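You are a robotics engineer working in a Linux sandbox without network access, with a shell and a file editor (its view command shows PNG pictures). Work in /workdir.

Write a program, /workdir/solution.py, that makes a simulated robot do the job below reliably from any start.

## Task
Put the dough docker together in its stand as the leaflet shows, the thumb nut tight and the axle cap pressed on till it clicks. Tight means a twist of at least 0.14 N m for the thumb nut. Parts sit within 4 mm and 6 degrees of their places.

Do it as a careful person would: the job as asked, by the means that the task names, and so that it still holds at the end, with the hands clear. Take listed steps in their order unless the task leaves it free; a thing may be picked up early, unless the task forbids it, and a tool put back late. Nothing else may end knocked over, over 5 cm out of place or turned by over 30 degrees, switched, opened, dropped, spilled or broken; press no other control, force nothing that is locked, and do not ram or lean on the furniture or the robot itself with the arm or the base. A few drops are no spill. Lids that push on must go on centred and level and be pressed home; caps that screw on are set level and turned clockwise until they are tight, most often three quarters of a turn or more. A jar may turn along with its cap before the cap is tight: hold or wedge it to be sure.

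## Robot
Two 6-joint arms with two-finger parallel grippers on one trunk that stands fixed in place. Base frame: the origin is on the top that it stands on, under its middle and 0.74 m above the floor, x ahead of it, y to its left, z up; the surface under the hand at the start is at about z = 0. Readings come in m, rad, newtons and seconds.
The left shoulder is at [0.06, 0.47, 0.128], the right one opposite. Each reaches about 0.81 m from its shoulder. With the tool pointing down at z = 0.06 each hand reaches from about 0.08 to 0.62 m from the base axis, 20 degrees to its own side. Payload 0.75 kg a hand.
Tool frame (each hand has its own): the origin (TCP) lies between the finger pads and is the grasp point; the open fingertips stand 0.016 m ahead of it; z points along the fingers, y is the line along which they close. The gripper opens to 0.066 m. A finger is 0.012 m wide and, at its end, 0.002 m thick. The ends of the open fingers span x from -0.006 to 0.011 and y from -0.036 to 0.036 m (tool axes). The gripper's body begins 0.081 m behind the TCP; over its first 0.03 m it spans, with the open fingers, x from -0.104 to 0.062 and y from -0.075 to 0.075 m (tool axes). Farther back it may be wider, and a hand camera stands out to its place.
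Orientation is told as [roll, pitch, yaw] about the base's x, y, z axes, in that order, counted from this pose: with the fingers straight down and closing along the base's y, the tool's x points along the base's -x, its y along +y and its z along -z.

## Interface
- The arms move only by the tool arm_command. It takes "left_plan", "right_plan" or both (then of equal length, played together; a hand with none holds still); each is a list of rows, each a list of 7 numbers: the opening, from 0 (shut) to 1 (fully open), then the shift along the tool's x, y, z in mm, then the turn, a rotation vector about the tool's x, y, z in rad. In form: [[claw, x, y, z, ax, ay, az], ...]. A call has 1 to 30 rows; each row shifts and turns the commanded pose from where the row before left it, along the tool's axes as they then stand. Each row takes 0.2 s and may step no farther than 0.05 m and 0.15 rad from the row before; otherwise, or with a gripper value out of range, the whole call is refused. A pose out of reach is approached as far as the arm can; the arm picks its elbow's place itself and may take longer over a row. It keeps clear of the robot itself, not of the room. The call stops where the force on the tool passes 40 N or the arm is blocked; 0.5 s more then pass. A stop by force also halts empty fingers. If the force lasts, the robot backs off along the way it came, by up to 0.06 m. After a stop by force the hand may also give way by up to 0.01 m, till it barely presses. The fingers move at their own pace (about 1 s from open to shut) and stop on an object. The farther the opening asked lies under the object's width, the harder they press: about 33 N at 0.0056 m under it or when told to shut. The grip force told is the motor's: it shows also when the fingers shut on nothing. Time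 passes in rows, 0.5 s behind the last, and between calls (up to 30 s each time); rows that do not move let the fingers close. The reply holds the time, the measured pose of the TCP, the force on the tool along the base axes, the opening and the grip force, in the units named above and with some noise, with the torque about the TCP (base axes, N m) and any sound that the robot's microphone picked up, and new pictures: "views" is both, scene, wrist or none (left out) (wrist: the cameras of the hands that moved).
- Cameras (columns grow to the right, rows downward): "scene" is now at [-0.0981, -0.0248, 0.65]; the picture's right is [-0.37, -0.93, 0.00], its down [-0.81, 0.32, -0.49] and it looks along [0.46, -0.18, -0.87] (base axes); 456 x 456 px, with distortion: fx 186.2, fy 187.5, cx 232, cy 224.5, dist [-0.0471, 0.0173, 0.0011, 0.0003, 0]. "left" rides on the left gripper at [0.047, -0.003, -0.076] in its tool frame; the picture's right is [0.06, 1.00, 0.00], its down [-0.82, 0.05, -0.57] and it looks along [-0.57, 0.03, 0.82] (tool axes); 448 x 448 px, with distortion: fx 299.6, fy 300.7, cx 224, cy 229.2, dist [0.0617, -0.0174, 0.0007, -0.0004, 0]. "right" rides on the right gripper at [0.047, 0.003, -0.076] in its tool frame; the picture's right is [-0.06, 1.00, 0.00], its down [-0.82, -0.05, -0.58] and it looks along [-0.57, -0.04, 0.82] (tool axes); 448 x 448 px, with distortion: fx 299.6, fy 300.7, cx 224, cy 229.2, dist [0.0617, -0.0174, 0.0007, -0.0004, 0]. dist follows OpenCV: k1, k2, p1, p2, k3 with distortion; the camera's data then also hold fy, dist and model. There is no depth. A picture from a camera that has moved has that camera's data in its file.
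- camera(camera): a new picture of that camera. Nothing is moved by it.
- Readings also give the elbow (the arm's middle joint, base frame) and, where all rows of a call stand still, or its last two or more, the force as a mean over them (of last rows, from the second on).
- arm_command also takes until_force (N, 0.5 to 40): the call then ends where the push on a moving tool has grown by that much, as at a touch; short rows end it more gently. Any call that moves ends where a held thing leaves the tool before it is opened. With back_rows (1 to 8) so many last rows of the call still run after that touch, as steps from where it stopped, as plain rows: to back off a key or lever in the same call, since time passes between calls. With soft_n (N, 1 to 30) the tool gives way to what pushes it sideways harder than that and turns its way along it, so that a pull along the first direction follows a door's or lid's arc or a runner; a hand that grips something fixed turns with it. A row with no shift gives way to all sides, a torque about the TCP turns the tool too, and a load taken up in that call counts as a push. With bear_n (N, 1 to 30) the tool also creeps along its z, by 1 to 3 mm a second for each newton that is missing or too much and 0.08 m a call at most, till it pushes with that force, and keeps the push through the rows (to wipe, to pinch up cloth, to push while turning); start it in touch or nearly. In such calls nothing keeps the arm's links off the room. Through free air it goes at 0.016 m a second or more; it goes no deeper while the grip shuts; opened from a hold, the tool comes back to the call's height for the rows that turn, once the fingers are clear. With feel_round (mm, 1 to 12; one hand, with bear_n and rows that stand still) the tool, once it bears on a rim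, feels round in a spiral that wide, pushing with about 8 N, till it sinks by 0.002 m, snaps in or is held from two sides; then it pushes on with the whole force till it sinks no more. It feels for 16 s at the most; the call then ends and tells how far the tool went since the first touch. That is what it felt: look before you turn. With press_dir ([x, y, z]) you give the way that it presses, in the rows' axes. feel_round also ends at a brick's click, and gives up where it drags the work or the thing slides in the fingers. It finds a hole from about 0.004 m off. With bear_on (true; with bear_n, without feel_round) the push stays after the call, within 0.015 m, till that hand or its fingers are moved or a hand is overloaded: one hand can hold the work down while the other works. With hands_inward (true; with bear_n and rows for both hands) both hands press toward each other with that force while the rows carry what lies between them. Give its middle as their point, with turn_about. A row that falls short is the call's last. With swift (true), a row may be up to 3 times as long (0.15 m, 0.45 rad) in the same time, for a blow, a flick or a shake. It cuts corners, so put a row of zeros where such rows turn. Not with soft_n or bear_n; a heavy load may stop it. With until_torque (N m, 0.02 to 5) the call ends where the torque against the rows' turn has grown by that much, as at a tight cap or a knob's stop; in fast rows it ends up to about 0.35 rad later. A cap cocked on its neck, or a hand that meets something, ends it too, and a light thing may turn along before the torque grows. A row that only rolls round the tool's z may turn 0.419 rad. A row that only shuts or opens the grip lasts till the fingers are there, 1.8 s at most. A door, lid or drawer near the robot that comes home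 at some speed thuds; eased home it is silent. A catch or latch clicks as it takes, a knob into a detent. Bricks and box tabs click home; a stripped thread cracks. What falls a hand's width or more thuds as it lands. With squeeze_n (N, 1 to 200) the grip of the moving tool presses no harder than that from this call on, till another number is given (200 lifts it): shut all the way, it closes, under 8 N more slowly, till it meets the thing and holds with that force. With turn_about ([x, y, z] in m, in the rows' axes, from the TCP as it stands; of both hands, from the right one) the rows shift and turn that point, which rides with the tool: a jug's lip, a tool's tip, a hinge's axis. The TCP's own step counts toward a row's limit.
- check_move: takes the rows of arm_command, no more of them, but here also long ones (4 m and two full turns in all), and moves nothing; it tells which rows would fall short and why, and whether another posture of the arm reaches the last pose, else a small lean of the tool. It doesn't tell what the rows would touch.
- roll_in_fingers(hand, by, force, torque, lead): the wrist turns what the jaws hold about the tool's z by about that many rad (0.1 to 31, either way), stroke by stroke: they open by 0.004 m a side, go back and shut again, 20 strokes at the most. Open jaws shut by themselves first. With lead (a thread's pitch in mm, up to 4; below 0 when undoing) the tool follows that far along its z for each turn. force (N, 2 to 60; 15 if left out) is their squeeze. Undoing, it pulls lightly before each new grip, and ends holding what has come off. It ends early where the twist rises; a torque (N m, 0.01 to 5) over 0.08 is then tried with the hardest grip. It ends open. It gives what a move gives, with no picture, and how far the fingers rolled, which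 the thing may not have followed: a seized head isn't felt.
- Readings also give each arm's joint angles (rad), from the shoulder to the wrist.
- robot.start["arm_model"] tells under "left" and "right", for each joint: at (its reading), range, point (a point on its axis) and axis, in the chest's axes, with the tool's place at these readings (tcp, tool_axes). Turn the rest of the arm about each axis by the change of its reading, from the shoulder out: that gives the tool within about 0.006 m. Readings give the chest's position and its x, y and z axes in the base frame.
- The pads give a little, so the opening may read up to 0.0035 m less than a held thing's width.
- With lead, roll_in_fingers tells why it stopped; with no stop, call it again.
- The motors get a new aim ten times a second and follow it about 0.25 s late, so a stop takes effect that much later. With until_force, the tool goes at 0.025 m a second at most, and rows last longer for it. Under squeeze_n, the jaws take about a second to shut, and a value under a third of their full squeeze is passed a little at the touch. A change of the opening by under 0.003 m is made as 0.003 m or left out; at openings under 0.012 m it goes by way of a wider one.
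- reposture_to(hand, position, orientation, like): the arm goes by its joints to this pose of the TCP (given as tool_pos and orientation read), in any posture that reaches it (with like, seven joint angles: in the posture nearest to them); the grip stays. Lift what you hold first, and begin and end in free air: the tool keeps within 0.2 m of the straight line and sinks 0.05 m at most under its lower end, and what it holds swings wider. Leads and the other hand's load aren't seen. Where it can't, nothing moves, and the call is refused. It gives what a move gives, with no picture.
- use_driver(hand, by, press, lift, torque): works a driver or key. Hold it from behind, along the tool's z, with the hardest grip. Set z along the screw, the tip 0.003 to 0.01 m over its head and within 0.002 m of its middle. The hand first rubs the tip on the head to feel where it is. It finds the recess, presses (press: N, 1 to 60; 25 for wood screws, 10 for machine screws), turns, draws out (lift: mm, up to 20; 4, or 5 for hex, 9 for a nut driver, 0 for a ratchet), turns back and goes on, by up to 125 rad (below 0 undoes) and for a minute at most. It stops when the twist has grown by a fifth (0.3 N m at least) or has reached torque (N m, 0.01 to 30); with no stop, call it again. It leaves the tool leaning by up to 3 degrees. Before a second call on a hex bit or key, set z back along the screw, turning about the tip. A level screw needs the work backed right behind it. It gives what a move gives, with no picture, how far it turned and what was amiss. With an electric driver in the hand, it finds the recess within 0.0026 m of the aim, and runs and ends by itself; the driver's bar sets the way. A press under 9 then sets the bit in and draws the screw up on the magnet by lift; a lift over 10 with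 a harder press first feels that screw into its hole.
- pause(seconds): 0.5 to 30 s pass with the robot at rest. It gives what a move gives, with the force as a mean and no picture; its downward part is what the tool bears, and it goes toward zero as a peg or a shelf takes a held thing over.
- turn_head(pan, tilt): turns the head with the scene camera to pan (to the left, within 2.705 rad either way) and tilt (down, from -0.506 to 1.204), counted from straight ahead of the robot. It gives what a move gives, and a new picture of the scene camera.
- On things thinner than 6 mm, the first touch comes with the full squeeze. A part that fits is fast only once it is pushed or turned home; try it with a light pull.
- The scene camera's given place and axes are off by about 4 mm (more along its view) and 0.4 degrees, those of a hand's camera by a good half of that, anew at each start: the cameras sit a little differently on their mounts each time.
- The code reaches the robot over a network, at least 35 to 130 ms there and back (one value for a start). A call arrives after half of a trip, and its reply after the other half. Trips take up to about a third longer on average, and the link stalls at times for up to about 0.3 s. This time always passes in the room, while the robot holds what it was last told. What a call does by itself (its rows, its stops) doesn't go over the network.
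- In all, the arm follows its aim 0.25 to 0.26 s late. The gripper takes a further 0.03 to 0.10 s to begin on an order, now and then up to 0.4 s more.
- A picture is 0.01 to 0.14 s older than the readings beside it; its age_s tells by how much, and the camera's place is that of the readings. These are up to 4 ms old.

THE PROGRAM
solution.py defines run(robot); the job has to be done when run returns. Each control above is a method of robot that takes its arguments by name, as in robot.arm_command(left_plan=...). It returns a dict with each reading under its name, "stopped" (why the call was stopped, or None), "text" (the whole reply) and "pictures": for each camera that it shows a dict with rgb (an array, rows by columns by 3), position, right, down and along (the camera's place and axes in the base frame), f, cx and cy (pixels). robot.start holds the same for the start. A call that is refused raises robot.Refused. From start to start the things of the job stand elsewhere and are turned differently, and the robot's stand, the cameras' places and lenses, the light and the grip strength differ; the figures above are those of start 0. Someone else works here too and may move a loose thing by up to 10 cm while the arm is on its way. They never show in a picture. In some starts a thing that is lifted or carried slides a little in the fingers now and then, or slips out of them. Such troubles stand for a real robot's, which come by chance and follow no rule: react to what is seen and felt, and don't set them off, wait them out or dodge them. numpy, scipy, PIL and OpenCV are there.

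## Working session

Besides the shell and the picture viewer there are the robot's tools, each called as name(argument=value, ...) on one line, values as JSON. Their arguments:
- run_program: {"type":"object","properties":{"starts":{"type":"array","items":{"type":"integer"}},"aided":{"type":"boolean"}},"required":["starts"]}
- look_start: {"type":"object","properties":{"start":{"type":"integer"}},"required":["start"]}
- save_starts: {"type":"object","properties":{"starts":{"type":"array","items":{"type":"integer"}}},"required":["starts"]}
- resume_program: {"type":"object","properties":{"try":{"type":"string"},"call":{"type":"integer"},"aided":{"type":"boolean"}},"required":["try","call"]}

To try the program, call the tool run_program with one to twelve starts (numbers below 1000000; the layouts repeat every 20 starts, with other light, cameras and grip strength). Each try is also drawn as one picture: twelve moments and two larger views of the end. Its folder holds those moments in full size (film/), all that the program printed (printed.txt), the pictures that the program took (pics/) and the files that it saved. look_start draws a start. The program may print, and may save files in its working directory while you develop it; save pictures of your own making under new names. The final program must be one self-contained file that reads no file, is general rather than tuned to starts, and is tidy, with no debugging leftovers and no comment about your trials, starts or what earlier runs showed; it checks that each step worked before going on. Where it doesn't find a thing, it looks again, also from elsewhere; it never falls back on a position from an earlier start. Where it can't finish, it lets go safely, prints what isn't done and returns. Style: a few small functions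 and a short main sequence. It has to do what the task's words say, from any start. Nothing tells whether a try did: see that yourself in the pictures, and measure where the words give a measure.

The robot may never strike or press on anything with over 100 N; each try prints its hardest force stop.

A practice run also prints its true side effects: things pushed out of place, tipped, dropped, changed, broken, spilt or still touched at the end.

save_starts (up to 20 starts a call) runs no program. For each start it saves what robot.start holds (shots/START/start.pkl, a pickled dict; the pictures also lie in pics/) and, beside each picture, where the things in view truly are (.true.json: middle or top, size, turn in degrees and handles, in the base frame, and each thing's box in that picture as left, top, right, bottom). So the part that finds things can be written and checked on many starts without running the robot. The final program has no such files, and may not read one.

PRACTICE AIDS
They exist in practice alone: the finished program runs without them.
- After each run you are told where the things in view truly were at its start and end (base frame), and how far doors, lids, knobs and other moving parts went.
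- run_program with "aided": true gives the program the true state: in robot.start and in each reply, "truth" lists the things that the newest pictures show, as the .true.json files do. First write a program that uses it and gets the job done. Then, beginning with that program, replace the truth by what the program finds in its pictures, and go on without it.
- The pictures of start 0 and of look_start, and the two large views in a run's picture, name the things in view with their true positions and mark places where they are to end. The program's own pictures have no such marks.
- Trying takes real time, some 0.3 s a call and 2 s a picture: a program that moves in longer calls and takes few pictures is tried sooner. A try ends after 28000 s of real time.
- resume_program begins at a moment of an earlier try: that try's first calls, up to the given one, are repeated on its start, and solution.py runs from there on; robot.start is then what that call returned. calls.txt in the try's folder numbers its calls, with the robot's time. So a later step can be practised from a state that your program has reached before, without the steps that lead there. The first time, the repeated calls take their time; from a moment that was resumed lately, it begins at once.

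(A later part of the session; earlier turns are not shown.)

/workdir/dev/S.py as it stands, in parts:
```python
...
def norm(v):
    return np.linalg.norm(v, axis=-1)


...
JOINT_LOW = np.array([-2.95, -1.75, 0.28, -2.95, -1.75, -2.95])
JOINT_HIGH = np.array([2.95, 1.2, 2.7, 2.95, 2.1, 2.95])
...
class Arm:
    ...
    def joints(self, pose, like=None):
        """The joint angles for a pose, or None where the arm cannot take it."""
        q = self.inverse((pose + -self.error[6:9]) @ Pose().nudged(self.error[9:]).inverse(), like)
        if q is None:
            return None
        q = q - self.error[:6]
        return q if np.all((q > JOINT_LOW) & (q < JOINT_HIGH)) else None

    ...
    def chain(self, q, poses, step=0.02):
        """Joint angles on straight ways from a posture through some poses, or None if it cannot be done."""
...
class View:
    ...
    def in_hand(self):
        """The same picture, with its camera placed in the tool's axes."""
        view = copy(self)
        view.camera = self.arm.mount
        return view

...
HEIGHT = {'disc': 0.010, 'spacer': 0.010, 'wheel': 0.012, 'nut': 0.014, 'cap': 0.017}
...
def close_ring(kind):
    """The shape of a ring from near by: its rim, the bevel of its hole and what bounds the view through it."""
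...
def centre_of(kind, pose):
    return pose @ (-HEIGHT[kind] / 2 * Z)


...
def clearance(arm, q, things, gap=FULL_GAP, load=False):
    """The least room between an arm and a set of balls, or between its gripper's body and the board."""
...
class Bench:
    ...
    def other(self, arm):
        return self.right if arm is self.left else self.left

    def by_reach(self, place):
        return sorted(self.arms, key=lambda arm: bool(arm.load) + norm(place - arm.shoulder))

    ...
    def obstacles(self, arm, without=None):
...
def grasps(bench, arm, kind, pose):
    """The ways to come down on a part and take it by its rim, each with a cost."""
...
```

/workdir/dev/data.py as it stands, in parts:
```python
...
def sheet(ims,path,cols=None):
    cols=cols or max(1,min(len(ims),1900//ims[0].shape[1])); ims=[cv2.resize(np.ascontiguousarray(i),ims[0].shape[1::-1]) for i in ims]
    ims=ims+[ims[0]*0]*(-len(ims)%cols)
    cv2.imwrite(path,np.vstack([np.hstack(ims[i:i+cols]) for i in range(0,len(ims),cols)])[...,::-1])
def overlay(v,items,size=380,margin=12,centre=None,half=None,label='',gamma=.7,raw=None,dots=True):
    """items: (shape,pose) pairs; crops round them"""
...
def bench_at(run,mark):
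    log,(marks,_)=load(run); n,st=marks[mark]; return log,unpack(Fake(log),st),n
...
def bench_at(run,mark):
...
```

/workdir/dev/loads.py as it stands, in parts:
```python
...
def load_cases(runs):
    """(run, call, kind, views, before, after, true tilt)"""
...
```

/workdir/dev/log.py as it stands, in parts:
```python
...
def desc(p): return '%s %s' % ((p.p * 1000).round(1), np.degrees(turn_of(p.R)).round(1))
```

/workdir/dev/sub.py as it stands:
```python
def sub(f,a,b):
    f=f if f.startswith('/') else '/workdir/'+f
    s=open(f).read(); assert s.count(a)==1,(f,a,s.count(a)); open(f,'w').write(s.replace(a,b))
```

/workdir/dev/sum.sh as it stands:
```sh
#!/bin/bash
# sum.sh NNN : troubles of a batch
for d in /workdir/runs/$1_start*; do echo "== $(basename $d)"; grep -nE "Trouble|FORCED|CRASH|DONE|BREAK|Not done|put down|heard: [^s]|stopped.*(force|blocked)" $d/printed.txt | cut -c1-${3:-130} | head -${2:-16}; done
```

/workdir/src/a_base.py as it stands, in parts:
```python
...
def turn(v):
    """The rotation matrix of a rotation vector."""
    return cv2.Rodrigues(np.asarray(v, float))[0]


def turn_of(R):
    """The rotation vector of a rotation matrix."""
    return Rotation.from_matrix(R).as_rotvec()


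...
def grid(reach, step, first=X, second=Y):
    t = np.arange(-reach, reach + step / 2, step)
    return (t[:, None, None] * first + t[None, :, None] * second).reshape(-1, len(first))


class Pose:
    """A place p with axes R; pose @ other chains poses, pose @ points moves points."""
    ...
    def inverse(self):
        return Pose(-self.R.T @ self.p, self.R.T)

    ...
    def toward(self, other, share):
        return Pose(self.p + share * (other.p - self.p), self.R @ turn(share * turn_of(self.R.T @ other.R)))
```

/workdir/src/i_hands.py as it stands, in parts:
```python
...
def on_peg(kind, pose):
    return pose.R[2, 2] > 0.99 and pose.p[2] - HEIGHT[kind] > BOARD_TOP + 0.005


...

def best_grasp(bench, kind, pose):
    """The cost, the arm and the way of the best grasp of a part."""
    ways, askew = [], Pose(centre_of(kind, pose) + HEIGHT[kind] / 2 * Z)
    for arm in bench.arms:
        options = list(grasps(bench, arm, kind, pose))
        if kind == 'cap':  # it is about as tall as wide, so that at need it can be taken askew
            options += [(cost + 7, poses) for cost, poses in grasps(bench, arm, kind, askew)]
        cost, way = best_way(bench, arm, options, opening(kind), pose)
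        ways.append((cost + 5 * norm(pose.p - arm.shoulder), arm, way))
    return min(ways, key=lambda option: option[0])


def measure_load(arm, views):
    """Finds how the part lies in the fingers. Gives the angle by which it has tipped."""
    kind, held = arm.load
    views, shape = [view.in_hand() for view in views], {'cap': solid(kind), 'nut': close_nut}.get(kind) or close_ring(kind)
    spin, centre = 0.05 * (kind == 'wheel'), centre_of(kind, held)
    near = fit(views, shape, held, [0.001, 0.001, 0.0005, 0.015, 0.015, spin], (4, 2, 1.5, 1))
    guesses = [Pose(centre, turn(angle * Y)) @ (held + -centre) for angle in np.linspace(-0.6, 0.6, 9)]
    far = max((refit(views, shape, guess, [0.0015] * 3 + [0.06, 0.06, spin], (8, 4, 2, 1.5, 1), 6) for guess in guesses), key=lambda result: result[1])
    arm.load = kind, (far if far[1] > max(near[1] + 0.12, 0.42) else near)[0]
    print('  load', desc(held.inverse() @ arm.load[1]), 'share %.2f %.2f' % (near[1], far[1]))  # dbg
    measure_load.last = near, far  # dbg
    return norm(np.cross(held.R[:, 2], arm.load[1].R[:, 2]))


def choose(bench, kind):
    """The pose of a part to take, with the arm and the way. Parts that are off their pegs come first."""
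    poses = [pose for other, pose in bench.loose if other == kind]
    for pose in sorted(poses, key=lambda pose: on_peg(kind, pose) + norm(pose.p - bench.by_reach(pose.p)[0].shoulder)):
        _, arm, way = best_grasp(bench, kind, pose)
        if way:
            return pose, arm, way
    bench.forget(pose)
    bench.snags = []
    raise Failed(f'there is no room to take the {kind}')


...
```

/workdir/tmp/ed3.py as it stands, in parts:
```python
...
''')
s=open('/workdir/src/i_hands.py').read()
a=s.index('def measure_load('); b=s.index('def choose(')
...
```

run_program(starts=[106,102,111,115,117,118], aided=true)

```text
start 106: the program ran to its end; ended at 2128 s after 1076 calls; force stops 0; side effects: none; picture: runs/029_start106/film.png
truly, at the start (base frame, m): docker frame middle [0.319, -0.054, 0.024], turned -90.0 degrees; end disc middle [0.26, -0.25, 0.025], turned -90.0 degrees; pin wheel middle [0.145, 0.212, 0.026], turned -90.0 degrees; spacer middle [0.135, -0.255, 0.025], turned -90.0 degrees; pin wheel middle [0.145, 0.122, 0.026], turned -90.0 degrees; spacer middle [0.135, -0.318, 0.025], turned -90.0 degrees; pin wheel middle [0.235, 0.212, 0.026], turned -90.0 degrees; spacer middle [0.195, -0.255, 0.025], turned -90.0 degrees; pin wheel middle [0.235, 0.122, 0.026], turned -90.0 degrees; spacer middle [0.195, -0.318, 0.025], turned -90.0 degrees; pin wheel middle [0.315, 0.167, 0.026], turned -90.0 degrees; end disc middle [0.26, -0.322, 0.025], turned -90.0 degrees; thumb nut middle [0.335, -0.184, 0.019], turned -32.0 degrees; axle cap middle [0.445, -0.267, 0.01], turned -164.0 degrees; docker drying board middle [0.255, -0.05, 0.014], turned -90.0 degrees; docker stand middle [0.17, -0.08, 0.064], turned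 -90.0 degrees
truly, at the end (base frame, m): docker frame middle [0.17, -0.093, 0.11], turned -90.0 degrees; end disc middle [0.17, -0.003, 0.16], turned -161.0 degrees; pin wheel middle [0.171, -0.003, 0.062], turned -72.0 degrees; pin wheel middle [0.17, -0.003, 0.105], turned -72.0 degrees; pin wheel middle [0.171, -0.003, 0.084], turned 2.0 degrees; pin wheel middle [0.17, -0.003, 0.127], turned -72.0 degrees; pin wheel middle [0.17, -0.003, 0.149], turned 36.0 degrees; thumb nut middle [0.17, -0.004, 0.174], turned 43.0 degrees; axle cap middle [0.17, -0.004, 0.195], turned 175.0 degrees; docker stand middle [0.17, -0.079, 0.064], turned -90.0 degrees; docker drying board middle [0.255, -0.049, 0.014], turned -90.0 degrees
-0. ] [-0. -0. -0.] share 0.95 1.00
  TRUE 1042 [0.174, -0.004, 0.196] tilt 0.06
  before [-0.5 -0.1  3.5] inside 7.3 tipped 0.00
  [1043] heard: snap
   press [-0.  0. -5.] [-2.2, -9.3, 8.3] [-1. -9. -1.  5. -5. -1.]
  tip [ 4.5 -0.   0. ] 0.79
  on axle cap [ 0.6 -0.1  0.3] share 0.71 colour 1.00 under 0.53
mark ring13 1052 t=2077
  tip [0.9 0.4 0. ] 0.74
mark set_upright 1074 t=2118
ALL DONE
                                                                                                                                                                                                                                                                                                                                                                                                                                                                                                                                                                                                                                                                                                                                                                                                                                                                                                                                                                                                                                                                                                                                                                                                                                                                                                           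                                                                                                                                                                                                                                                                                                                                                                                                                                                                                                                                                                                                                                                                                                                                                                                                                                                                         .

start 102: the program ran to its end; ended at 2238 s after 1076 calls; force stops 0; side effects: none; picture: runs/029_start102/film.png
truly, at the start (base frame, m): docker frame middle [0.319, -0.054, 0.024], turned -90.0 degrees; end disc middle [0.26, -0.25, 0.025], turned -90.0 degrees; pin wheel middle [0.145, 0.212, 0.026], turned -90.0 degrees; spacer middle [0.135, -0.255, 0.025], turned -90.0 degrees; pin wheel middle [0.145, 0.122, 0.026], turned -90.0 degrees; spacer middle [0.135, -0.318, 0.025], turned -90.0 degrees; pin wheel middle [0.235, 0.212, 0.026], turned -90.0 degrees; spacer middle [0.195, -0.255, 0.025], turned -90.0 degrees; pin wheel middle [0.235, 0.122, 0.026], turned -90.0 degrees; spacer middle [0.195, -0.318, 0.025], turned -90.0 degrees; pin wheel middle [0.315, 0.167, 0.026], turned -90.0 degrees; end disc middle [0.26, -0.322, 0.025], turned -90.0 degrees; thumb nut middle [0.323, -0.2, 0.019],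 turned 69.0 degrees; axle cap middle [0.401, -0.296, 0.021], turned -129.0 degrees; docker stand middle [0.17, -0.08, 0.064], turned -90.0 degrees; docker drying board middle [0.255, -0.05, 0.014], turned -90.0 degrees
truly, at the end (base frame, m): docker frame middle [0.17, -0.093, 0.11], turned -90.0 degrees; end disc middle [0.17, -0.005, 0.16], turned -161.0 degrees; pin wheel middle [0.17, -0.004, 0.062], turned -74.0 degrees; pin wheel middle [0.17, -0.004, 0.105], turned -105.0 degrees; pin wheel middle [0.17, -0.004, 0.084], turned 0.0 degrees; pin wheel middle [0.17, -0.005, 0.127], turned -69.0 degrees; pin wheel middle [0.17, -0.005, 0.149], turned -179.0 degrees; thumb nut middle [0.17, -0.004, 0.174], turned -26.0 degrees; axle cap middle [0.17, -0.004, 0.195], turned -20.0 degrees; docker stand middle [0.17, -0.08, 0.064], turned -90.0 degrees; docker drying board middle [0.255, -0.05, 0.014], turned -90.0 degrees
 ] [ 0.1 -0.   0. ] share 1.00 1.00
  TRUE 1044 [0.171, -0.004, 0.196] tilt 0.06
  before [0.4 0.1 2.9] inside 8.5 tipped 0.00
  [1045] heard: snap
   press [-0. -0. -5.] [-1.5, -9.8, 5.6] [ 0. -9. -2.  2. -8. -3.]
  tip [-1.4  2.7  0. ] 0.76
  on axle cap [-0.2  0.1  0.4] share 0.75 colour 1.00 under 0.56
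mark ring13 1054 t=2194
  tip [-0.5  2.2  0. ] 0.79
mark set_upright 1075 t=2233
ALL DONE
                                                                                                                                                                                                                                                                                                                                                                                                                                                                                                                                                                                                                                                                                                                                                                                                                                                                                                                                                                                                                                                                                                                                                                                                                                                                                                                                                                                                                                                                                                                                                                                                                                                                                                                                                                                                                                                                                                                                                                                                                                                                                                                                                                                    .

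start 111: the program ran to its end; ended at 2192 s after 1107 calls; force stops 0; side effects: none; picture: runs/029_start111/film.png
truly, at the start (base frame, m): docker frame middle [0.319, -0.054, 0.024], turned -90.0 degrees; end disc middle [0.26, -0.25, 0.025], turned -90.0 degrees; pin wheel middle [0.145, 0.212, 0.026], turned -90.0 degrees; spacer middle [0.135, -0.255, 0.025], turned -90.0 degrees; pin wheel middle [0.145, 0.122, 0.026], turned -90.0 degrees; spacer middle [0.135, -0.318, 0.025], turned -90.0 degrees; pin wheel middle [0.235, 0.212, 0.026], turned -90.0 degrees; spacer middle [0.195, -0.255, 0.025], turned -90.0 degrees; pin wheel middle [0.235, 0.122, 0.026], turned -90.0 degrees; spacer middle [0.195, -0.318, 0.025], turned -90.0 degrees; pin wheel middle [0.315, 0.167, 0.026], turned -90.0 degrees; end disc middle [0.26, -0.322, 0.025], turned -90.0 degrees; thumb nut middle [0.34, -0.193, 0.019], turned -107.0 degrees; axle cap middle [0.38, -0.358, 0.021], turned 158.0 degrees
truly, at the end (base frame, m): docker frame middle [0.17, -0.093, 0.11], turned -91.0 degrees; end disc middle [0.171, -0.004, 0.16], turned -126.0 degrees; pin wheel middle [0.171, -0.004, 0.062], turned -38.0 degrees; pin wheel middle [0.171, -0.004, 0.105], turned -41.0 degrees; pin wheel middle [0.171, -0.004, 0.084], turned -4.0 degrees; spacer middle [0.171, -0.004, 0.138], turned -126.0 degrees; pin wheel middle [0.171, -0.004, 0.127], turned -71.0 degrees; pin wheel middle [0.171, -0.004, 0.149], turned -37.0 degrees; thumb nut middle [0.171, -0.004, 0.174], turned -161.0 degrees; axle cap middle [0.171, -0.004, 0.195], turned -166.0 degrees; docker stand middle [0.17, -0.08, 0.064], turned -90.0 degrees; docker drying board middle [0.255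, -0.05, 0.014], turned -90.0 degrees; dough docker leaflet middle [0.538, -0.084, 0.133], turned -91.0 degrees
.17, -0.004, 0.197] tilt -0.00
  before [-0.3  0.1  0.8] inside 6.9 tipped 0.00
   press [-0. -0. -5.] [-1.2, -5.4, 5.9] [ -1. -10.   3.   1. -10.  -6.]
  [1097] heard: snap
   press [-0. -0. -8.] [2.1, 6.8, 19.1] [ -1. -15.  -5.   4.  -2.  -1.]
  tip [1.3 0.9 0. ] 0.88
  on axle cap [ 0.3 -0.1  0.8] share 0.88 colour 1.00 under 0.60
mark ring13 1106 t=2188
mark set_upright 1106 t=2188
ALL DONE
                                                                                                                                                                                                                                                                                                                                                                                                                                                                                                                                                                                                                                                                                                                                                                                                                                                                                                                                                                                                                                                                                                                                                                                                                                                                                                                                                                                                                                                                                                                                                                                                                                                                                                                                                                                                                                                                                                                                                                  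                                                                                                                                                                                                                  .

start 115: the program ran to its end; ended at 1920 s after 990 calls; force stops 0; side effects: none; picture: runs/029_start115/film.png
truly, at the start (base frame, m): docker frame middle [0.319, -0.054, 0.024], turned -90.0 degrees; end disc middle [0.26, -0.25, 0.025], turned -90.0 degrees; pin wheel middle [0.145, 0.212, 0.026], turned -90.0 degrees; spacer middle [0.135, -0.255, 0.025], turned -90.0 degrees; pin wheel middle [0.145, 0.122, 0.026], turned -90.0 degrees; spacer middle [0.135, -0.318, 0.025], turned -90.0 degrees; pin wheel middle [0.235, 0.212, 0.026], turned -90.0 degrees; spacer middle [0.195, -0.255, 0.025], turned -90.0 degrees; pin wheel middle [0.235, 0.122, 0.026], turned -90.0 degrees; spacer middle [0.195, -0.318, 0.025], turned -90.0 degrees; pin wheel middle [0.315, 0.167, 0.026], turned -90.0 degrees; end disc middle [0.26, -0.322, 0.025], turned -90.0 degrees; thumb nut middle [0.265, -0.194, 0.019], turned -164.0 degrees; axle cap middle [0.344, -0.358, 0.021], turned -21.0 degrees; docker stand middle [0.17, -0.08, 0.064], turned -90.0 degrees
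truly, at the end (base frame, m): docker frame middle [0.17, -0.093, 0.11], turned -90.0 degrees; end disc middle [0.171, -0.004, 0.16], turned -54.0 degrees; pin wheel middle [0.171, -0.004, 0.062], turned -72.0 degrees; pin wheel middle [0.17, -0.004, 0.105], turned -75.0 degrees; pin wheel middle [0.171, -0.004, 0.084], turned -113.0 degrees; pin wheel middle [0.17, -0.004, 0.127], turned -108.0 degrees; pin wheel middle [0.171, -0.004, 0.149], turned 0.0 degrees; thumb nut middle [0.171, -0.004, 0.174], turned -179.0 degrees; axle cap middle [0.17, -0.004, 0.195], turned -129.0 degrees; docker stand middle [0.17, -0.079, 0.064], turned -90.0 degrees; docker drying board middle [0.255, -0.05, 0.014], turned -90.0 degrees
0.76 0.80
  load [-0.   0.2  0.1] [ 0.1  0.  -0. ] share 1.00 1.00
  TRUE 978 [0.169, -0.004, 0.196] tilt -0.00
  before [-0.4  0.1  1.5] inside 8.4 tipped 0.00
  [979] heard: snap
   press [ 0. -0. -5.] [1.1, -0.8, 11.1] [ 2. -6. -7. -4. -3. -1.]
  tip [0.4 1.4 0. ] 0.82
  on axle cap [-0.2 -0.2  0.9] share 0.66 colour 1.00 under 0.62
mark ring13 988 t=1910
mark set_upright 988 t=1910
ALL DONE
                                                                                                                                                                                                                                                                                                                                                                                                                                                                                                                                                                                                                                                                                                                                                                                                                                                                                                                                                                                                                                                                                                                                                                                                                                                                                                                   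                                                                                                                                                                                                                                                                                                                                                                                                                                                                                                                                                                                                                                                                                                                                                                                                                                                                 .

start 117: the program ran to its end; ended at 1947 s after 893 calls; force stops 0; side effects: none; picture: runs/029_start117/film.png
truly, at the start (base frame, m): docker frame middle [0.319, -0.054, 0.024], turned -90.0 degrees; end disc middle [0.26, -0.25, 0.025], turned -90.0 degrees; pin wheel middle [0.145, 0.212, 0.026], turned -90.0 degrees; spacer middle [0.135, -0.255, 0.025], turned -90.0 degrees; pin wheel middle [0.145, 0.122, 0.026], turned -90.0 degrees; spacer middle [0.135, -0.318, 0.025], turned -90.0 degrees; pin wheel middle [0.235, 0.212, 0.026], turned -90.0 degrees; spacer middle [0.195, -0.255, 0.025], turned -90.0 degrees; pin wheel middle [0.235, 0.122, 0.026], turned -90.0 degrees; spacer middle [0.195, -0.318, 0.025], turned -90.0 degrees; pin wheel middle [0.315, 0.167, 0.026], turned -90.0 degrees; end disc middle [0.26, -0.322, 0.025], turned -90.0 degrees; thumb nut middle [0.399, -0.185, 0.019], turned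 125.0 degrees; axle cap middle [0.37, -0.335, 0.021], turned -19.0 degrees; docker stand middle [0.17, -0.08, 0.064], turned -90.0 degrees; dough docker leaflet middle [0.545, -0.05, 0.133], turned -90.0 degrees
truly, at the end (base frame, m): docker frame middle [0.171, -0.095, 0.11], turned -91.0 degrees; end disc middle [0.26, -0.25, 0.025], turned -90.0 degrees; pin wheel middle [0.171, -0.005, 0.062], turned -72.0 degrees; spacer middle [0.174, -0.006, 0.116], turned -53.0 degrees; pin wheel middle [0.075, -0.057, 0.01], turned -62.0 degrees; spacer middle [0.172, -0.006, 0.073], turned -162.0 degrees; pin wheel middle [0.172, -0.006, 0.084], turned 142.0 degrees; spacer middle [0.175, -0.006, 0.138], turned -125.0 degrees; pin wheel middle [0.173, -0.006, 0.105], turned -70.0 degrees; spacer middle [0.173, -0.006, 0.094], turned -162.0 degrees; pin wheel middle [0.174, -0.006, 0.127], turned 35.0 degrees; end disc middle [0.171, -0.005, 0.051], turned -88.0 degrees; thumb nut middle [0.399, -0.185, 0.019], turned 125.0 degrees; axle cap middle [0.37, -0.335, 0.021], turned -19.0 degrees; docker stand middle [0.17, -0.08, 0.064], turned -90.0 degrees; docker drying board middle [0.255, -0.05, 0.014], turned -90.0 degrees
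he wheel
  tip [ 5.7  0.7 -0.8] 0.71
  on axle wheel [ 0.1 -0.3 -1.7] share 0.23 colour 0.91 under 0.82
 locate wheel [146.  20.  24.] [146.6  18.1  27.5] [ 13.8  18.8 -74.7] share 0.34 colour 0.91 3
 locate wheel [ 66. -70.  24.] [ 73.6 -53.7  13.5] [ -3.2 -13.4  11.4] share 0.66 colour 1.00 3
Trouble: there is no room to take the wheel
NOT DONE (<function add_part at 0x7fb12b4ddc60>, 'wheel')
                                                                                                                                                                                                                                                                                                                                                                                                                                                                                                                                                                                                                                                                                                                                                                                                                                                                                                                                                                                                                                                                                                                                                                                                                                                                                                                                                                                                                                                                                                                                                                                                                                                                                                                                                                                                                                                                                                                                                                                                                                                                                  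                                                                                                  .

start 118: the program ran to its end; ended at 2432 s after 1213 calls; force stops 0; side effects: none; picture: runs/029_start118/film.png
truly, at the start (base frame, m): docker frame middle [0.319, -0.054, 0.024], turned -90.0 degrees; end disc middle [0.26, -0.25, 0.025], turned -90.0 degrees; pin wheel middle [0.145, 0.212, 0.026], turned -90.0 degrees; spacer middle [0.135, -0.255, 0.025], turned -90.0 degrees; pin wheel middle [0.145, 0.122, 0.026], turned -90.0 degrees; spacer middle [0.135, -0.318, 0.025], turned -90.0 degrees; pin wheel middle [0.235, 0.212, 0.026], turned -90.0 degrees; spacer middle [0.195, -0.255, 0.025], turned -90.0 degrees; pin wheel middle [0.235, 0.122, 0.026], turned -90.0 degrees; spacer middle [0.195, -0.318, 0.025], turned -90.0 degrees; pin wheel middle [0.315, 0.167, 0.026], turned -90.0 degrees; end disc middle [0.26, -0.322, 0.025], turned -90.0 degrees; thumb nut middle [0.406, -0.268, 0.019], turned 18.0 degrees; axle cap middle [0.372, -0.317, 0.021], turned 124.0 degrees
truly, at the end (base frame, m): docker frame middle [0.17, -0.095, 0.11], turned -91.0 degrees; end disc middle [0.172, -0.005, 0.16], turned -175.0 degrees; pin wheel middle [0.171, -0.005, 0.062], turned -70.0 degrees; pin wheel middle [0.172, -0.005, 0.105], turned -73.0 degrees; pin wheel middle [0.171, -0.005, 0.084], turned -39.0 degrees; pin wheel middle [0.172, -0.005, 0.127], turned 143.0 degrees; pin wheel middle [0.172, -0.005, 0.149], turned 71.0 degrees; thumb nut middle [0.173, -0.006, 0.174], turned 63.0 degrees; axle cap middle [0.173, -0.006, 0.195], turned 125.0 degrees; docker stand middle [0.17, -0.08, 0.064], turned -90.0 degrees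; docker drying board middle [0.255, -0.05, 0.014], turned -90.0 degrees
share 0.86 0.89
  load [-0.1 -0.  -0. ] [0. 0. 0.] share 1.00 1.00
  TRUE 1202 [0.173, -0.005, 0.196] tilt 0.06
  before [-0.2  0.1  2.3] inside 7.4 tipped 0.00
  [1203] heard: snap
   press [ 0. -0. -5.] [-2.7, -9.7, 4.8] [-1. -6. -8.  3. -0. -1.]
  tip [0.4 0.9 0. ] 0.86
  on axle cap [0.2 0.1 0.5] share 0.75 colour 1.00 under 0.56
mark ring13 1212 t=2428
mark set_upright 1212 t=2428
ALL DONE
                                                                                                                                                                                                                                                                                                                                                                                                                                                                                                                                                                                                                                                                                                                                                                                                                                                                                                                                                                                                                                                                                                                                                                                                                                                                                                                                                                                                                                                                                                                                                                                                                                                                                                                                                                                                                                                                                                                                                                                                         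                                                                                                                                                                           .
```

```bash
cd /workdir; dev/sum.sh 029 30; grep -n "mark ring9" runs/029_start117/printed.txt; sed -n '/mark ring9/,$p' runs/029_start117/printed.txt | cut -c1-150 | head -70
```

```text
== 029_start102
61:Trouble: the spacer does not go onto the axle
62: put down spacer [302.4 -95.9  24.9] [ 0.2 -0.5 72.5]
93:Trouble: the wheel does not go onto the axle
94: put down wheel [302.3 -97.3  32.1] [ 14.7   1.5 -18.2]
138:Trouble: the wheel does not go onto the axle
139: put down wheel [302.5 -97.9  33.9] [18.9 -8.9 53.7]
171:Trouble: the spacer does not go onto the axle
172: put down spacer [302.4 -95.8  25.3] [  0.1  -0.2 -90.2]
215:  [704] stopped: stopped in row 9 (right hand): the force on the tool changed by as much as was asked; the commanded 
315:ALL DONE
== 029_start106
69:Trouble: the wheel does not go onto the axle
70: put down wheel [ 298.  -100.8   28.9] [ 6.6 -0.6 18. ]
159:Trouble: the spacer does not go onto the axle
160: put down spacer [ 298.  -100.1   26.1] [ 0.3 -0.4 90.1]
165:Trouble: the spacer is not where it was
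191:Trouble: the wheel does not go onto the axle
192: put down wheel [379.  187.8  30.5] [-1.3  1.8 -6.8]
269: put down cap [ 302.6 -203.    21.6] [ -60.9  106.2 -121.1]
281:Trouble: the cap does not go onto the axle
282: put down cap [ 297.7 -196.3   30. ] [   0.1    1.8 -149.8]
302:ALL DONE
== 029_start111
72:Trouble: the wheel does not go onto the axle
73: put down wheel [ 291.8 -100.7   32.3] [ 16.2   2.4 -17.5]
80:Trouble: the fingers have missed the wheel
105:  [373] stopped: stopped in row 8 (right hand): the force on the tool changed by as much as was asked; the commanded 
106:  [374] stopped: stopped in row 5 (right hand): the force on the tool changed by as much as was asked; the commanded 
120:Trouble: the wheel does not go onto the axle
121: put down wheel [ 291.8 -101.1   33.6] [17.9 -9.3 53.4]
129:Trouble: stopped in row 5 (right hand): the held thing left the tool
154:  [527] stopped: stopped in row 9 (right hand): the force on the tool changed by as much as was asked; the commanded 
173:  [575] stopped: stopped in row 9 (left hand): the force on the tool changed by as much as was asked; the commanded p
174:  [576] stopped: stopped in row 4 (left hand): the force on the tool changed by as much as was asked; the commanded p
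206:Trouble: the wheel does not go onto the axle
207: put down wheel [ 275.9 -148.9   32.8] [16.2 -7.7 53.1]
245:Trouble: stopped in row 5 (right hand): the held thing left the tool
248:Trouble: the fingers have missed the nut
253:Trouble: the nut is not where it was
326:ALL DONE
== 029_start115
48:  [188] stopped: stopped in row 8 (left hand): the force on the tool changed by as much as was asked; the commanded p
80:  [269] stopped: stopped in row 7 (left hand): the force on the tool changed by as much as was asked; the commanded p
81:  [270] stopped: stopped in row 4 (left hand): the force on the tool changed by as much as was asked; the commanded p
82:  [271] stopped: stopped in row 5 (left hand): the force on the tool changed by as much as was asked; the commanded p
83:  [272] heard: thud
146:Trouble: the wheel does not go onto the axle
147: put down wheel [266.8 -96.2  29.9] [-0.7 -0.3 23.9]
178:Trouble: the spacer does not go onto the axle
179: put down spacer [ 363.2 -143.6   26.1] [ -0.6   0.2 -90.3]
197:  [599] stopped: stopped in row 10 (right hand): the force on the tool changed by as much as was asked; the commanded
305:ALL DONE
== 029_start117
69:Trouble: the wheel does not go onto the axle
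70: put down wheel [312.  -96.1  30.2] [  4.6  -0.4 -17.9]
109:  [368] heard: thud
110:Trouble: stopped in row 6 (left hand): the held thing left the tool
117:Trouble: the fingers have missed the wheel
133:Trouble: the wheel is not in its place
178:Trouble: the wheel does not go onto the axle
179: put down wheel [374.9 192.7  29.7] [ -1.3   2.5 -43.7]
213:Trouble: there is no room to take the wheel
217:Trouble: there is no room to take the wheel
221:Trouble: there is no room to take the wheel
229:Trouble: there is no room to take the wheel
239:Trouble: there is no room to take the wheel
243:Trouble: there is no room to take the wheel
248:Trouble: there is no room to take the wheel
249:NOT DONE (<function add_part at 0x7fb12b4ddc60>, 'wheel')
== 029_start118
38:Trouble: the wheel does not go onto the axle
39: put down wheel [369.2  87.4  41.3] [ 68.1 -60.5  19. ]
84:Trouble: the wheel does not go onto the axle
85: put down wheel [ 324.4 -100.6   32.1] [ 10.9   2.3 -17.6]
129:Trouble: the wheel does not go onto the axle
130: put down wheel [ 260.  -148.2   31.3] [ 5.6 -4.7 23.6]
143:  [489] stopped: stopped in row 9 (right hand): the force on the tool changed by as much as was asked; the commanded 
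162:Trouble: the spacer does not go onto the axle
163: put down spacer [ 372.5 -195.4   24.9] [  0.1  -0.1 -90.2]
166:Trouble: a spacer is not to be seen
192:Trouble: the wheel does not go onto the axle
193: put down wheel [263.1  49.7  41.3] [ -78.   -86.7 -113.3]
200: put down wheel [369.1  87.4  41.2] [ 90.3  51.9 -90.9]
347:ALL DONE
212:mark ring9 696 t=1380
mark ring9 696 t=1380
Trouble: there is no room to take the wheel
  tip [ 5.7  1.  -0.9] 0.74
  on axle wheel [ 1.5 -0.2 -0.1] share 0.36 colour 0.98 under 0.84
 locate wheel [ 74. -60.  24.] [ 74.1 -53.4  14.7] [ -3.2 -13.1  10.9] share 0.72 colour 1.00 3
Trouble: there is no room to take the wheel
  tip [ 7.   1.1 -0.9] 0.89
  on axle wheel [-0.1  0.1 -1.3] share 0.24 colour 0.77 under 0.90
 locate wheel [ 74. -53.  24.] [ 74.  -53.3  14.3] [ -3.6 -12.4  11.1] share 0.77 colour 1.00 3
Trouble: there is no room to take the wheel
  tip [ 6.8  0.9 -1.1] 0.86
  on axle wheel [ 0.  -0.6  0.8] share 0.23 colour 0.83 under 0.87
 locate wheel [ 154. -127.   24.] [ 151.6 -127.1   26.9] [-118.8   -3.   134.2] share 0.26 colour 1.00 3
 locate wheel [154. -23.  24.] [138.6  -9.   35.2] [ 117.3   19.9 -127.6] share 0.36 colour 1.00 3
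 locate wheel [154. -77.  24.] [167.1 -82.3  21.6] [-32.8  78.8  24.2] share 0.16 colour 1.00 3
 locate wheel [148.  11.  24.] [150.1  18.8  20.2] [ 0.   0.  -5.8] share 0.30 colour 0.86 3
 locate wheel [ 86. -56.  24.] [ 74.8 -53.1  12.5] [ 0.   0.  12.9] share 0.55 colour 1.00 3
Trouble: there is no room to take the wheel
  tip [ 7.   1.2 -0.9] 0.84
  on axle wheel [-0.7 -0.7  0.6] share 0.31 colour 0.92 under 0.88
 locate wheel [ 153. -125.   24.] [ 150.5 -117.    36.8] [-40.5   1.5 138.5] share 0.24 colour 1.00 3
 locate wheel [155. -25.  24.] [138.1 -14.8  35.8] [ 115.7   10.7 -127.9] share 0.42 colour 1.00 3
 locate wheel [195. -69.  24.] [183.9 -81.   22.1] [  13.5   26.1 -145.6] share 0.21 colour 1.00 3
 locate wheel [155. -79.  24.] [150.7 -93.3  31.9] [ 116.1    6.5 -131.8] share 0.25 colour 1.00 3
 locate wheel [148.   7.  24.] [148.7  16.6  25.5] [ 16.1  18.1 -94.7] share 0.36 colour 0.89 3
 locate wheel [188.  22.  24.] [162.2  34.4  34.8] [-43.3  34.8  68.6] share 0.28 colour 0.79 3
 locate wheel [ 86. -58.  24.] [ 73.9 -53.4  13.7] [ -3.4 -13.1  10.9] share 0.82 colour 1.00 3
Trouble: there is no room to take the wheel
  tip [ 6.   1.4 -1. ] 0.81
  on axle wheel [-0.6 -0.5 -0.5] share 0.28 colour 0.80 under 0.89
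 locate wheel [ 72. -53.  24.] [ 73.7 -53.8  14.5] [  20.8   -5.1 -167.9] share 0.72 colour 1.00 3
Trouble: there is no room to take the wheel
  tip [ 5.7  0.7 -0.8] 0.71
  on axle wheel [ 0.1 -0.3 -1.7] share 0.23 colour 0.91 under 0.82
 locate wheel [146.  20.  24.] [146.6  18.1  27.5] [ 13.8  18.8 -74.7] share 0.34 colour 0.91 3
 locate wheel [ 66. -70.  24.] [ 73.6 -53.7  13.5] [ -3.2 -13.4  11.4] share 0.66 colour 1.00 3
Trouble: there is no room to take the wheel
NOT DONE (<function add_part at 0x7fb12b4ddc60>, 'wheel')
                                                                                                                                                      
```

```bash
cd /workdir && sed -n '100,135p' runs/029_start117/printed.txt | cut -c1-150; ls runs/029_start117/film | head -20
```

```text
  before [-0.5  0.1  1.6] inside 7.0 tipped 0.00
  tip [-5.2  0.8 -0. ] 0.74
  on axle spacer [-0.3  0.3  0.6] share 0.57 colour 0.95 under 0.91
mark ring5 353 t=692
 pick wheel left lean 0.48 seen 0.72 colour 1.00 [0.  0.1 0.1]
  off [ 1.3 -0.8 -1.1]
  gap 0.0537
  load [0.2 0.3 0.2] [-0.2 -0.   1. ] share 0.71 0.71
  [368] stopped: stopped in row 6 (left hand): the held thing left the tool; the commanded pose is now the measured o
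  [368] heard: thud
Trouble: stopped in row 6 (left hand): the held thing left the tool
  tip [-6.3  1.4 -1.2] 0.77
  on axle wheel [-0.3  0.2 -0.7] share 0.33 colour 0.90 under 0.96
 locate wheel [133. 108.  24.] [128.  112.1  32.2] [  34.6    3.5 -137.4] share 0.74 colour 1.00 3
 pick wheel left lean 0.01 seen 0.57 colour 1.00 [ 0.2 -0.  -0. ]
  off [ 0.2 -1.8  0.9]
  gap 0.0515
Trouble: the fingers have missed the wheel
  tip [-6.1  1.  -1.2] 0.75
  on axle wheel [ 0.1 -0.   0.1] share 0.36 colour 0.86 under 0.94
 locate wheel [135. 108.  24.] [130.1 106.1  31.1] [  20.5   31.  -169.6] share 0.74 colour 1.00 3
 pick wheel left lean 0.48 seen 0.78 colour 1.00 [0.5 0.5 0.3]
  off [0.6 0.8 0.1]
  gap 0.0537
  load [0.1 0.4 0. ] [ 0.1 -0.1 -0.4] share 0.62 0.61
  tip [-4.9 -0.5  0.9] 0.53
  AIM 2.2 255
  load [-0.   0.1 -0. ] [-0.2 -0.2  0. ] share 0.59 0.61
  load [ 0.6  0.6 -0. ] [ 0.1 -0.  -0.1] share 0.14 0.38
  TRUE 444 [0.162, -0.011, 0.198] tilt 0.86
  before [ 0.1 -0.1  2.6] inside 9.4 tipped 0.00
  tip [10.   0.7  1.5] 0.72
  on axle wheel [0.1 0.1 0. ] share 0.23 colour 1.00 under 0.89
Trouble: the wheel is not in its place
  tip [ 8.8  2.4 -1.1] 0.71
  on axle wheel [ 0.8 -0.1  0.5] share 0.40 colour 0.92 under 0.94
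00_0s.png
01_57s.png
02_115s.png
03_189s.png
04_296s.png
05_456s.png
06_694s.png
07_862s.png
08_1062s.png
09_1313s.png
10_1622s.png
11_1947s.png
```

View /workdir/runs/029_start117/film.png

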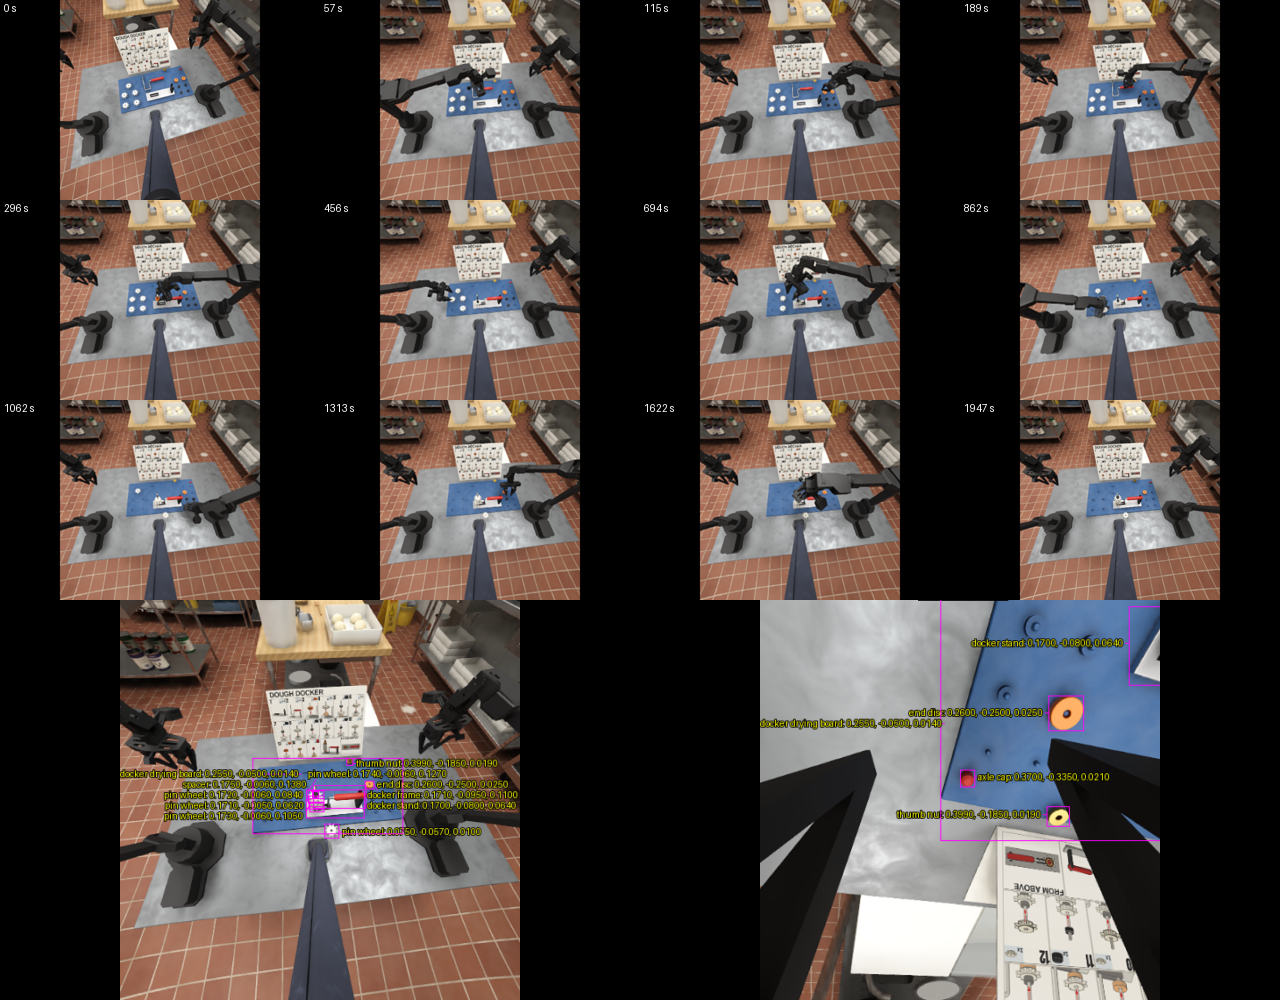

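```bash
cd /workdir; grep -c "left the tool; the" runs/02[5-9]_start*/printed.txt | grep -v ":0"; grep -h -A0 "is not where it was" runs/02[5-9]_start*/printed.txt | sort | uniq -c
cat > tmp/b7.py <<'E'
import sys; sys.path.insert(0,'/workdir/dev')
from data import *
log,b,n=bench_at('029_start117','ring9')
for k,p in b.loose: print(k,desc(p))
pose=[p for k,p in b.loose if k=='wheel'][0]
from collections import Counter
for arm in b.arms:
    things=b.obstacles(arm,pose); C=Counter(); best=[]
    for cost,poses in grasps(b,arm,'wheel',pose):
        q=arm.joints(poses[0]); path=None if q is None else arm.chain(q,poses[1:],.03)
        if path is None: C['reach']+=1; continue
        rooms=[min(clearance(arm,q,t[None],.065) for q in [q]+path) for t in things[norm(things[:,:3]-pose.p)<.25]] if False else None
        room=min(clearance(arm,x,things,.065) for x in [q]+path)
        lim=np.all(([q] + path < JOINT_HIGH - 0.04) & ([q] + path > JOINT_LOW + 0.04))
        best.append((room,lim,cost,poses,[q]+path))
    best.sort(key=lambda x:-x[0]); print(arm.name,C,len(best))
    for room,lim,cost,poses,path in best[:6]:
        j=np.argmin([min(clearance(arm,x,t[None],.065) for x in path) for t in things])
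        print('  %.1f'%(room*1000),lim,'%.1f'%cost,poses[1].R[:,2].round(2),poses[1].R[:,0].round(2),things[j].round(3))
E
python3 tmp/b7.py
```

```text
runs/025_start46/printed.txt:1
runs/025_start49/printed.txt:1
runs/026_start61/printed.txt:1
runs/026_start65/printed.txt:1
runs/026_start67/printed.txt:1
runs/029_start111/printed.txt:2
runs/029_start117/printed.txt:1
      5 --
      1 Trouble: the cap is not where it was
      4 Trouble: the nut is not where it was
      1 Trouble: the spacer is not where it was
disc [ 261.5 -246.7   30. ] [0. 0. 0.]
nut [ 400.4 -181.    25.9] [0. 0. 0.]
cap [ 371.9 -331.4   30.5] [0. 0. 0.]
wheel [ 74.2 -53.6  15.1] [-19.1  -1.  153.8]
left Counter({'reach': 14}) 34
  -1.0 True 0.6 [ 0.11  0.18 -0.98] [-0.51  0.86  0.1 ] [-0.003  0.     0.102  0.034]
  -6.0 True 0.6 [-0.23 -0.12 -0.96] [-0.96 -0.15  0.25] [ 0.151 -0.009  0.084  0.006]
  -11.9 True 3.4 [ 0.01 -0.08 -1.  ] [ 0.98  0.18 -0.01] [-0.01   0.     0.145  0.034]
  -12.0 True 0.5 [-0.2   0.16 -0.97] [-0.89  0.39  0.24] [ 0.173 -0.08   0.105  0.012]
  -12.0 True 3.7 [-0.28 -0.13 -0.95] [ 0.94  0.15 -0.3 ] [ 0.173 -0.08   0.105  0.012]
  -12.7 True 0.8 [-0.46  0.27 -0.84] [-0.78  0.32  0.54] [ 0.176 -0.001  0.195  0.004]
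right Counter({'reach': 2}) 46
  -1.0 True 0.6 [ 0.11  0.18 -0.98] [-0.51  0.86  0.1 ] [-0.003  0.     0.102  0.034]
  -3.5 True 0.8 [-0.    0.37 -0.93] [-0.52  0.79  0.32] [ 0.159 -0.174  0.11   0.009]
  -6.0 True 0.6 [-0.23 -0.12 -0.96] [-0.96 -0.15  0.25] [ 0.151 -0.009  0.084  0.006]
  -7.0 True 0.9 [ 0.27  0.42 -0.87] [0.   0.9  0.44] [0.    0.    0.04  0.048]
  -11.9 True 3.4 [ 0.01 -0.08 -1.  ] [ 0.98  0.18 -0.01] [-0.01   0.     0.145  0.034]
  -12.0 True 0.5 [-0.2   0.16 -0.97] [-0.89  0.39  0.24] [ 0.173 -0.08   0.105  0.012]
```

```bash
cd /workdir && python3 - <<'E'
import sys; sys.path.insert(0,'dev')
from sub import sub
sub('src/i_hands.py','''def best_grasp(bench, kind, pose):
    """The cost, the arm and the way of the best grasp of a part."""
    ways, askew = [], Pose(centre_of(kind, pose) + HEIGHT[kind] / 2 * Z)
    for arm in bench.arms:
        options = list(grasps(bench, arm, kind, pose))
''','''def best_grasp(bench, kind, pose, slant=0 * Z):
    """The cost, the arm and the way of the best grasp of a part, with the tool turned out of true by a slant."""
    ways, askew = [], Pose(centre_of(kind, pose) + HEIGHT[kind] / 2 * Z)
    for arm in bench.arms:
        options = list(grasps(bench, arm, kind, turned_about(centre_of(kind, pose), slant, pose)))
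''')
sub('src/i_hands.py','''    for pose in sorted(poses, key=lambda pose: on_peg(kind, pose) + norm(pose.p - bench.by_reach(pose.p)[0].shoulder)):
        _, arm, way = best_grasp(bench, kind, pose)
''','''    poses.sort(key=lambda pose: on_peg(kind, pose) + norm(pose.p - bench.by_reach(pose.p)[0].shoulder))
    for slant, pose in product(sorted(grid(0.3, 0.1), key=norm), poses):
        _, arm, way = best_grasp(bench, kind, pose, slant)
''')
sub('src/i_hands.py',"guesses = [Pose(centre, turn(angle * Y)) @ (held + -centre) for angle in np.linspace(-0.6, 0.6, 9)]","guesses = [turned_about(centre, angle * Y, held) for angle in np.linspace(-1.05, 1.05, 15)]")
sub('src/a_base.py','''self.R @ turn(share * turn_of(self.R.T @ other.R)))
''','''self.R @ turn(share * turn_of(self.R.T @ other.R)))


def turned_about(point, rotation, pose):
    return Pose(point, turn(rotation)) @ (pose + -point)
''')
E
dev/mk.sh
cat > tmp/b8.py <<'E'
import sys,time; sys.path.insert(0,'/workdir/dev')
from loads import *
S.desc=desc
log,b,n=bench_at('029_start117','ring9')
t=time.time()
try:
    pose,arm,way=choose(b,'wheel'); print(arm.name,way[1].R.round(2),desc(way[1].inverse()@pose),min(clearance(arm,arm.joints(w),b.obstacles(arm,pose),.065) for w in way))
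except Failed as e: print(e)
print(time.time()-t)
C=load_cases(['029_start117','029_start118','029_start111']); ims=[]
for run,i,kind,V,a,bb,t in C:
    if t>.3 and len(V)==1:
        arm=V[0].arm; arm.load=kind,a; tp=measure_load(arm,V); print(run,i,kind,'true %.2f tipped %.2f'%(t,tp))
        ims.append(overlay(V[0].in_hand(),[(close_ring(kind),measure_load.last[1][0])],380,label='%d %.2f %.2f'%(i,t,measure_load.last[1][1]),gamma=1))
sheet(ims,'tmp/o.png',5)
E
python3 tmp/b8.py
```

```text
1846 solution.py
right [[ 0.08 -0.98  0.16]
 [-0.62  0.08  0.78]
 [-0.78 -0.16 -0.61]] [ 4.8  2.4 10.3] [ -76.3 -105.5   33. ] 0.0021983186647471682
3.6370863914489746
  load [0.1 0.4 0. ] [ 0.1 -0.1 -0.4] share 0.62 0.61
029_start117 432 wheel true 0.65 tipped 0.00
  load [ 0.6  0.6 -0. ] [ 0.1 -0.  -0.1] share 0.14 0.38
029_start117 444 wheel true 1.36 tipped 0.00
  load [0.4 1.4 1.5] [-12.8   4.6  -0.4] share 0.28 0.54
029_start117 586 wheel true 0.39 tipped 0.24
  load [-3.5 -2.5  2.2] [ 19.3 -25.7  -0. ] share 0.19 0.56
029_start118 163 wheel true 0.73 tipped 0.53
  load [ 0.2 -0.1  0. ] [0.  0.1 1.5] share 0.47 0.46
029_start118 205 wheel true 1.36 tipped 0.00
  load [ 0.9 -2.7  2.5] [21.7  7.3  0. ] share 0.25 0.54
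029_start118 303 wheel true 0.42 tipped 0.39
  load [-1.7 -1.3  1.9] [ 10.9 -14.7  -0. ] share 0.28 0.62
029_start118 436 wheel true 0.37 tipped 0.31
  load [-3.8 -2.7  2. ] [ 20.5 -27.6  -0. ] share 0.15 0.53
029_start118 672 wheel true 0.79 tipped 0.56
  load [ 0.4 -0.2  0.1] [-0.   0.1  0.9] share 0.47 0.51
029_start118 745 wheel true 1.36 tipped 0.00
  load [ 1.  -3.7  1.4] [26.9  8.7 -0. ] share 0.14 0.53
029_start111 255 wheel true 0.50 tipped 0.47
  load [-3.5 -2.3  1.8] [ 17.8 -24.7  -0.1] share 0.17 0.58
029_start111 409 wheel true 0.76 tipped 0.51
  load [-3.1 -2.2  1.7] [ 17.1 -23.1  -0.1] share 0.12 0.61
029_start111 656 wheel true 0.65 tipped 0.48
```

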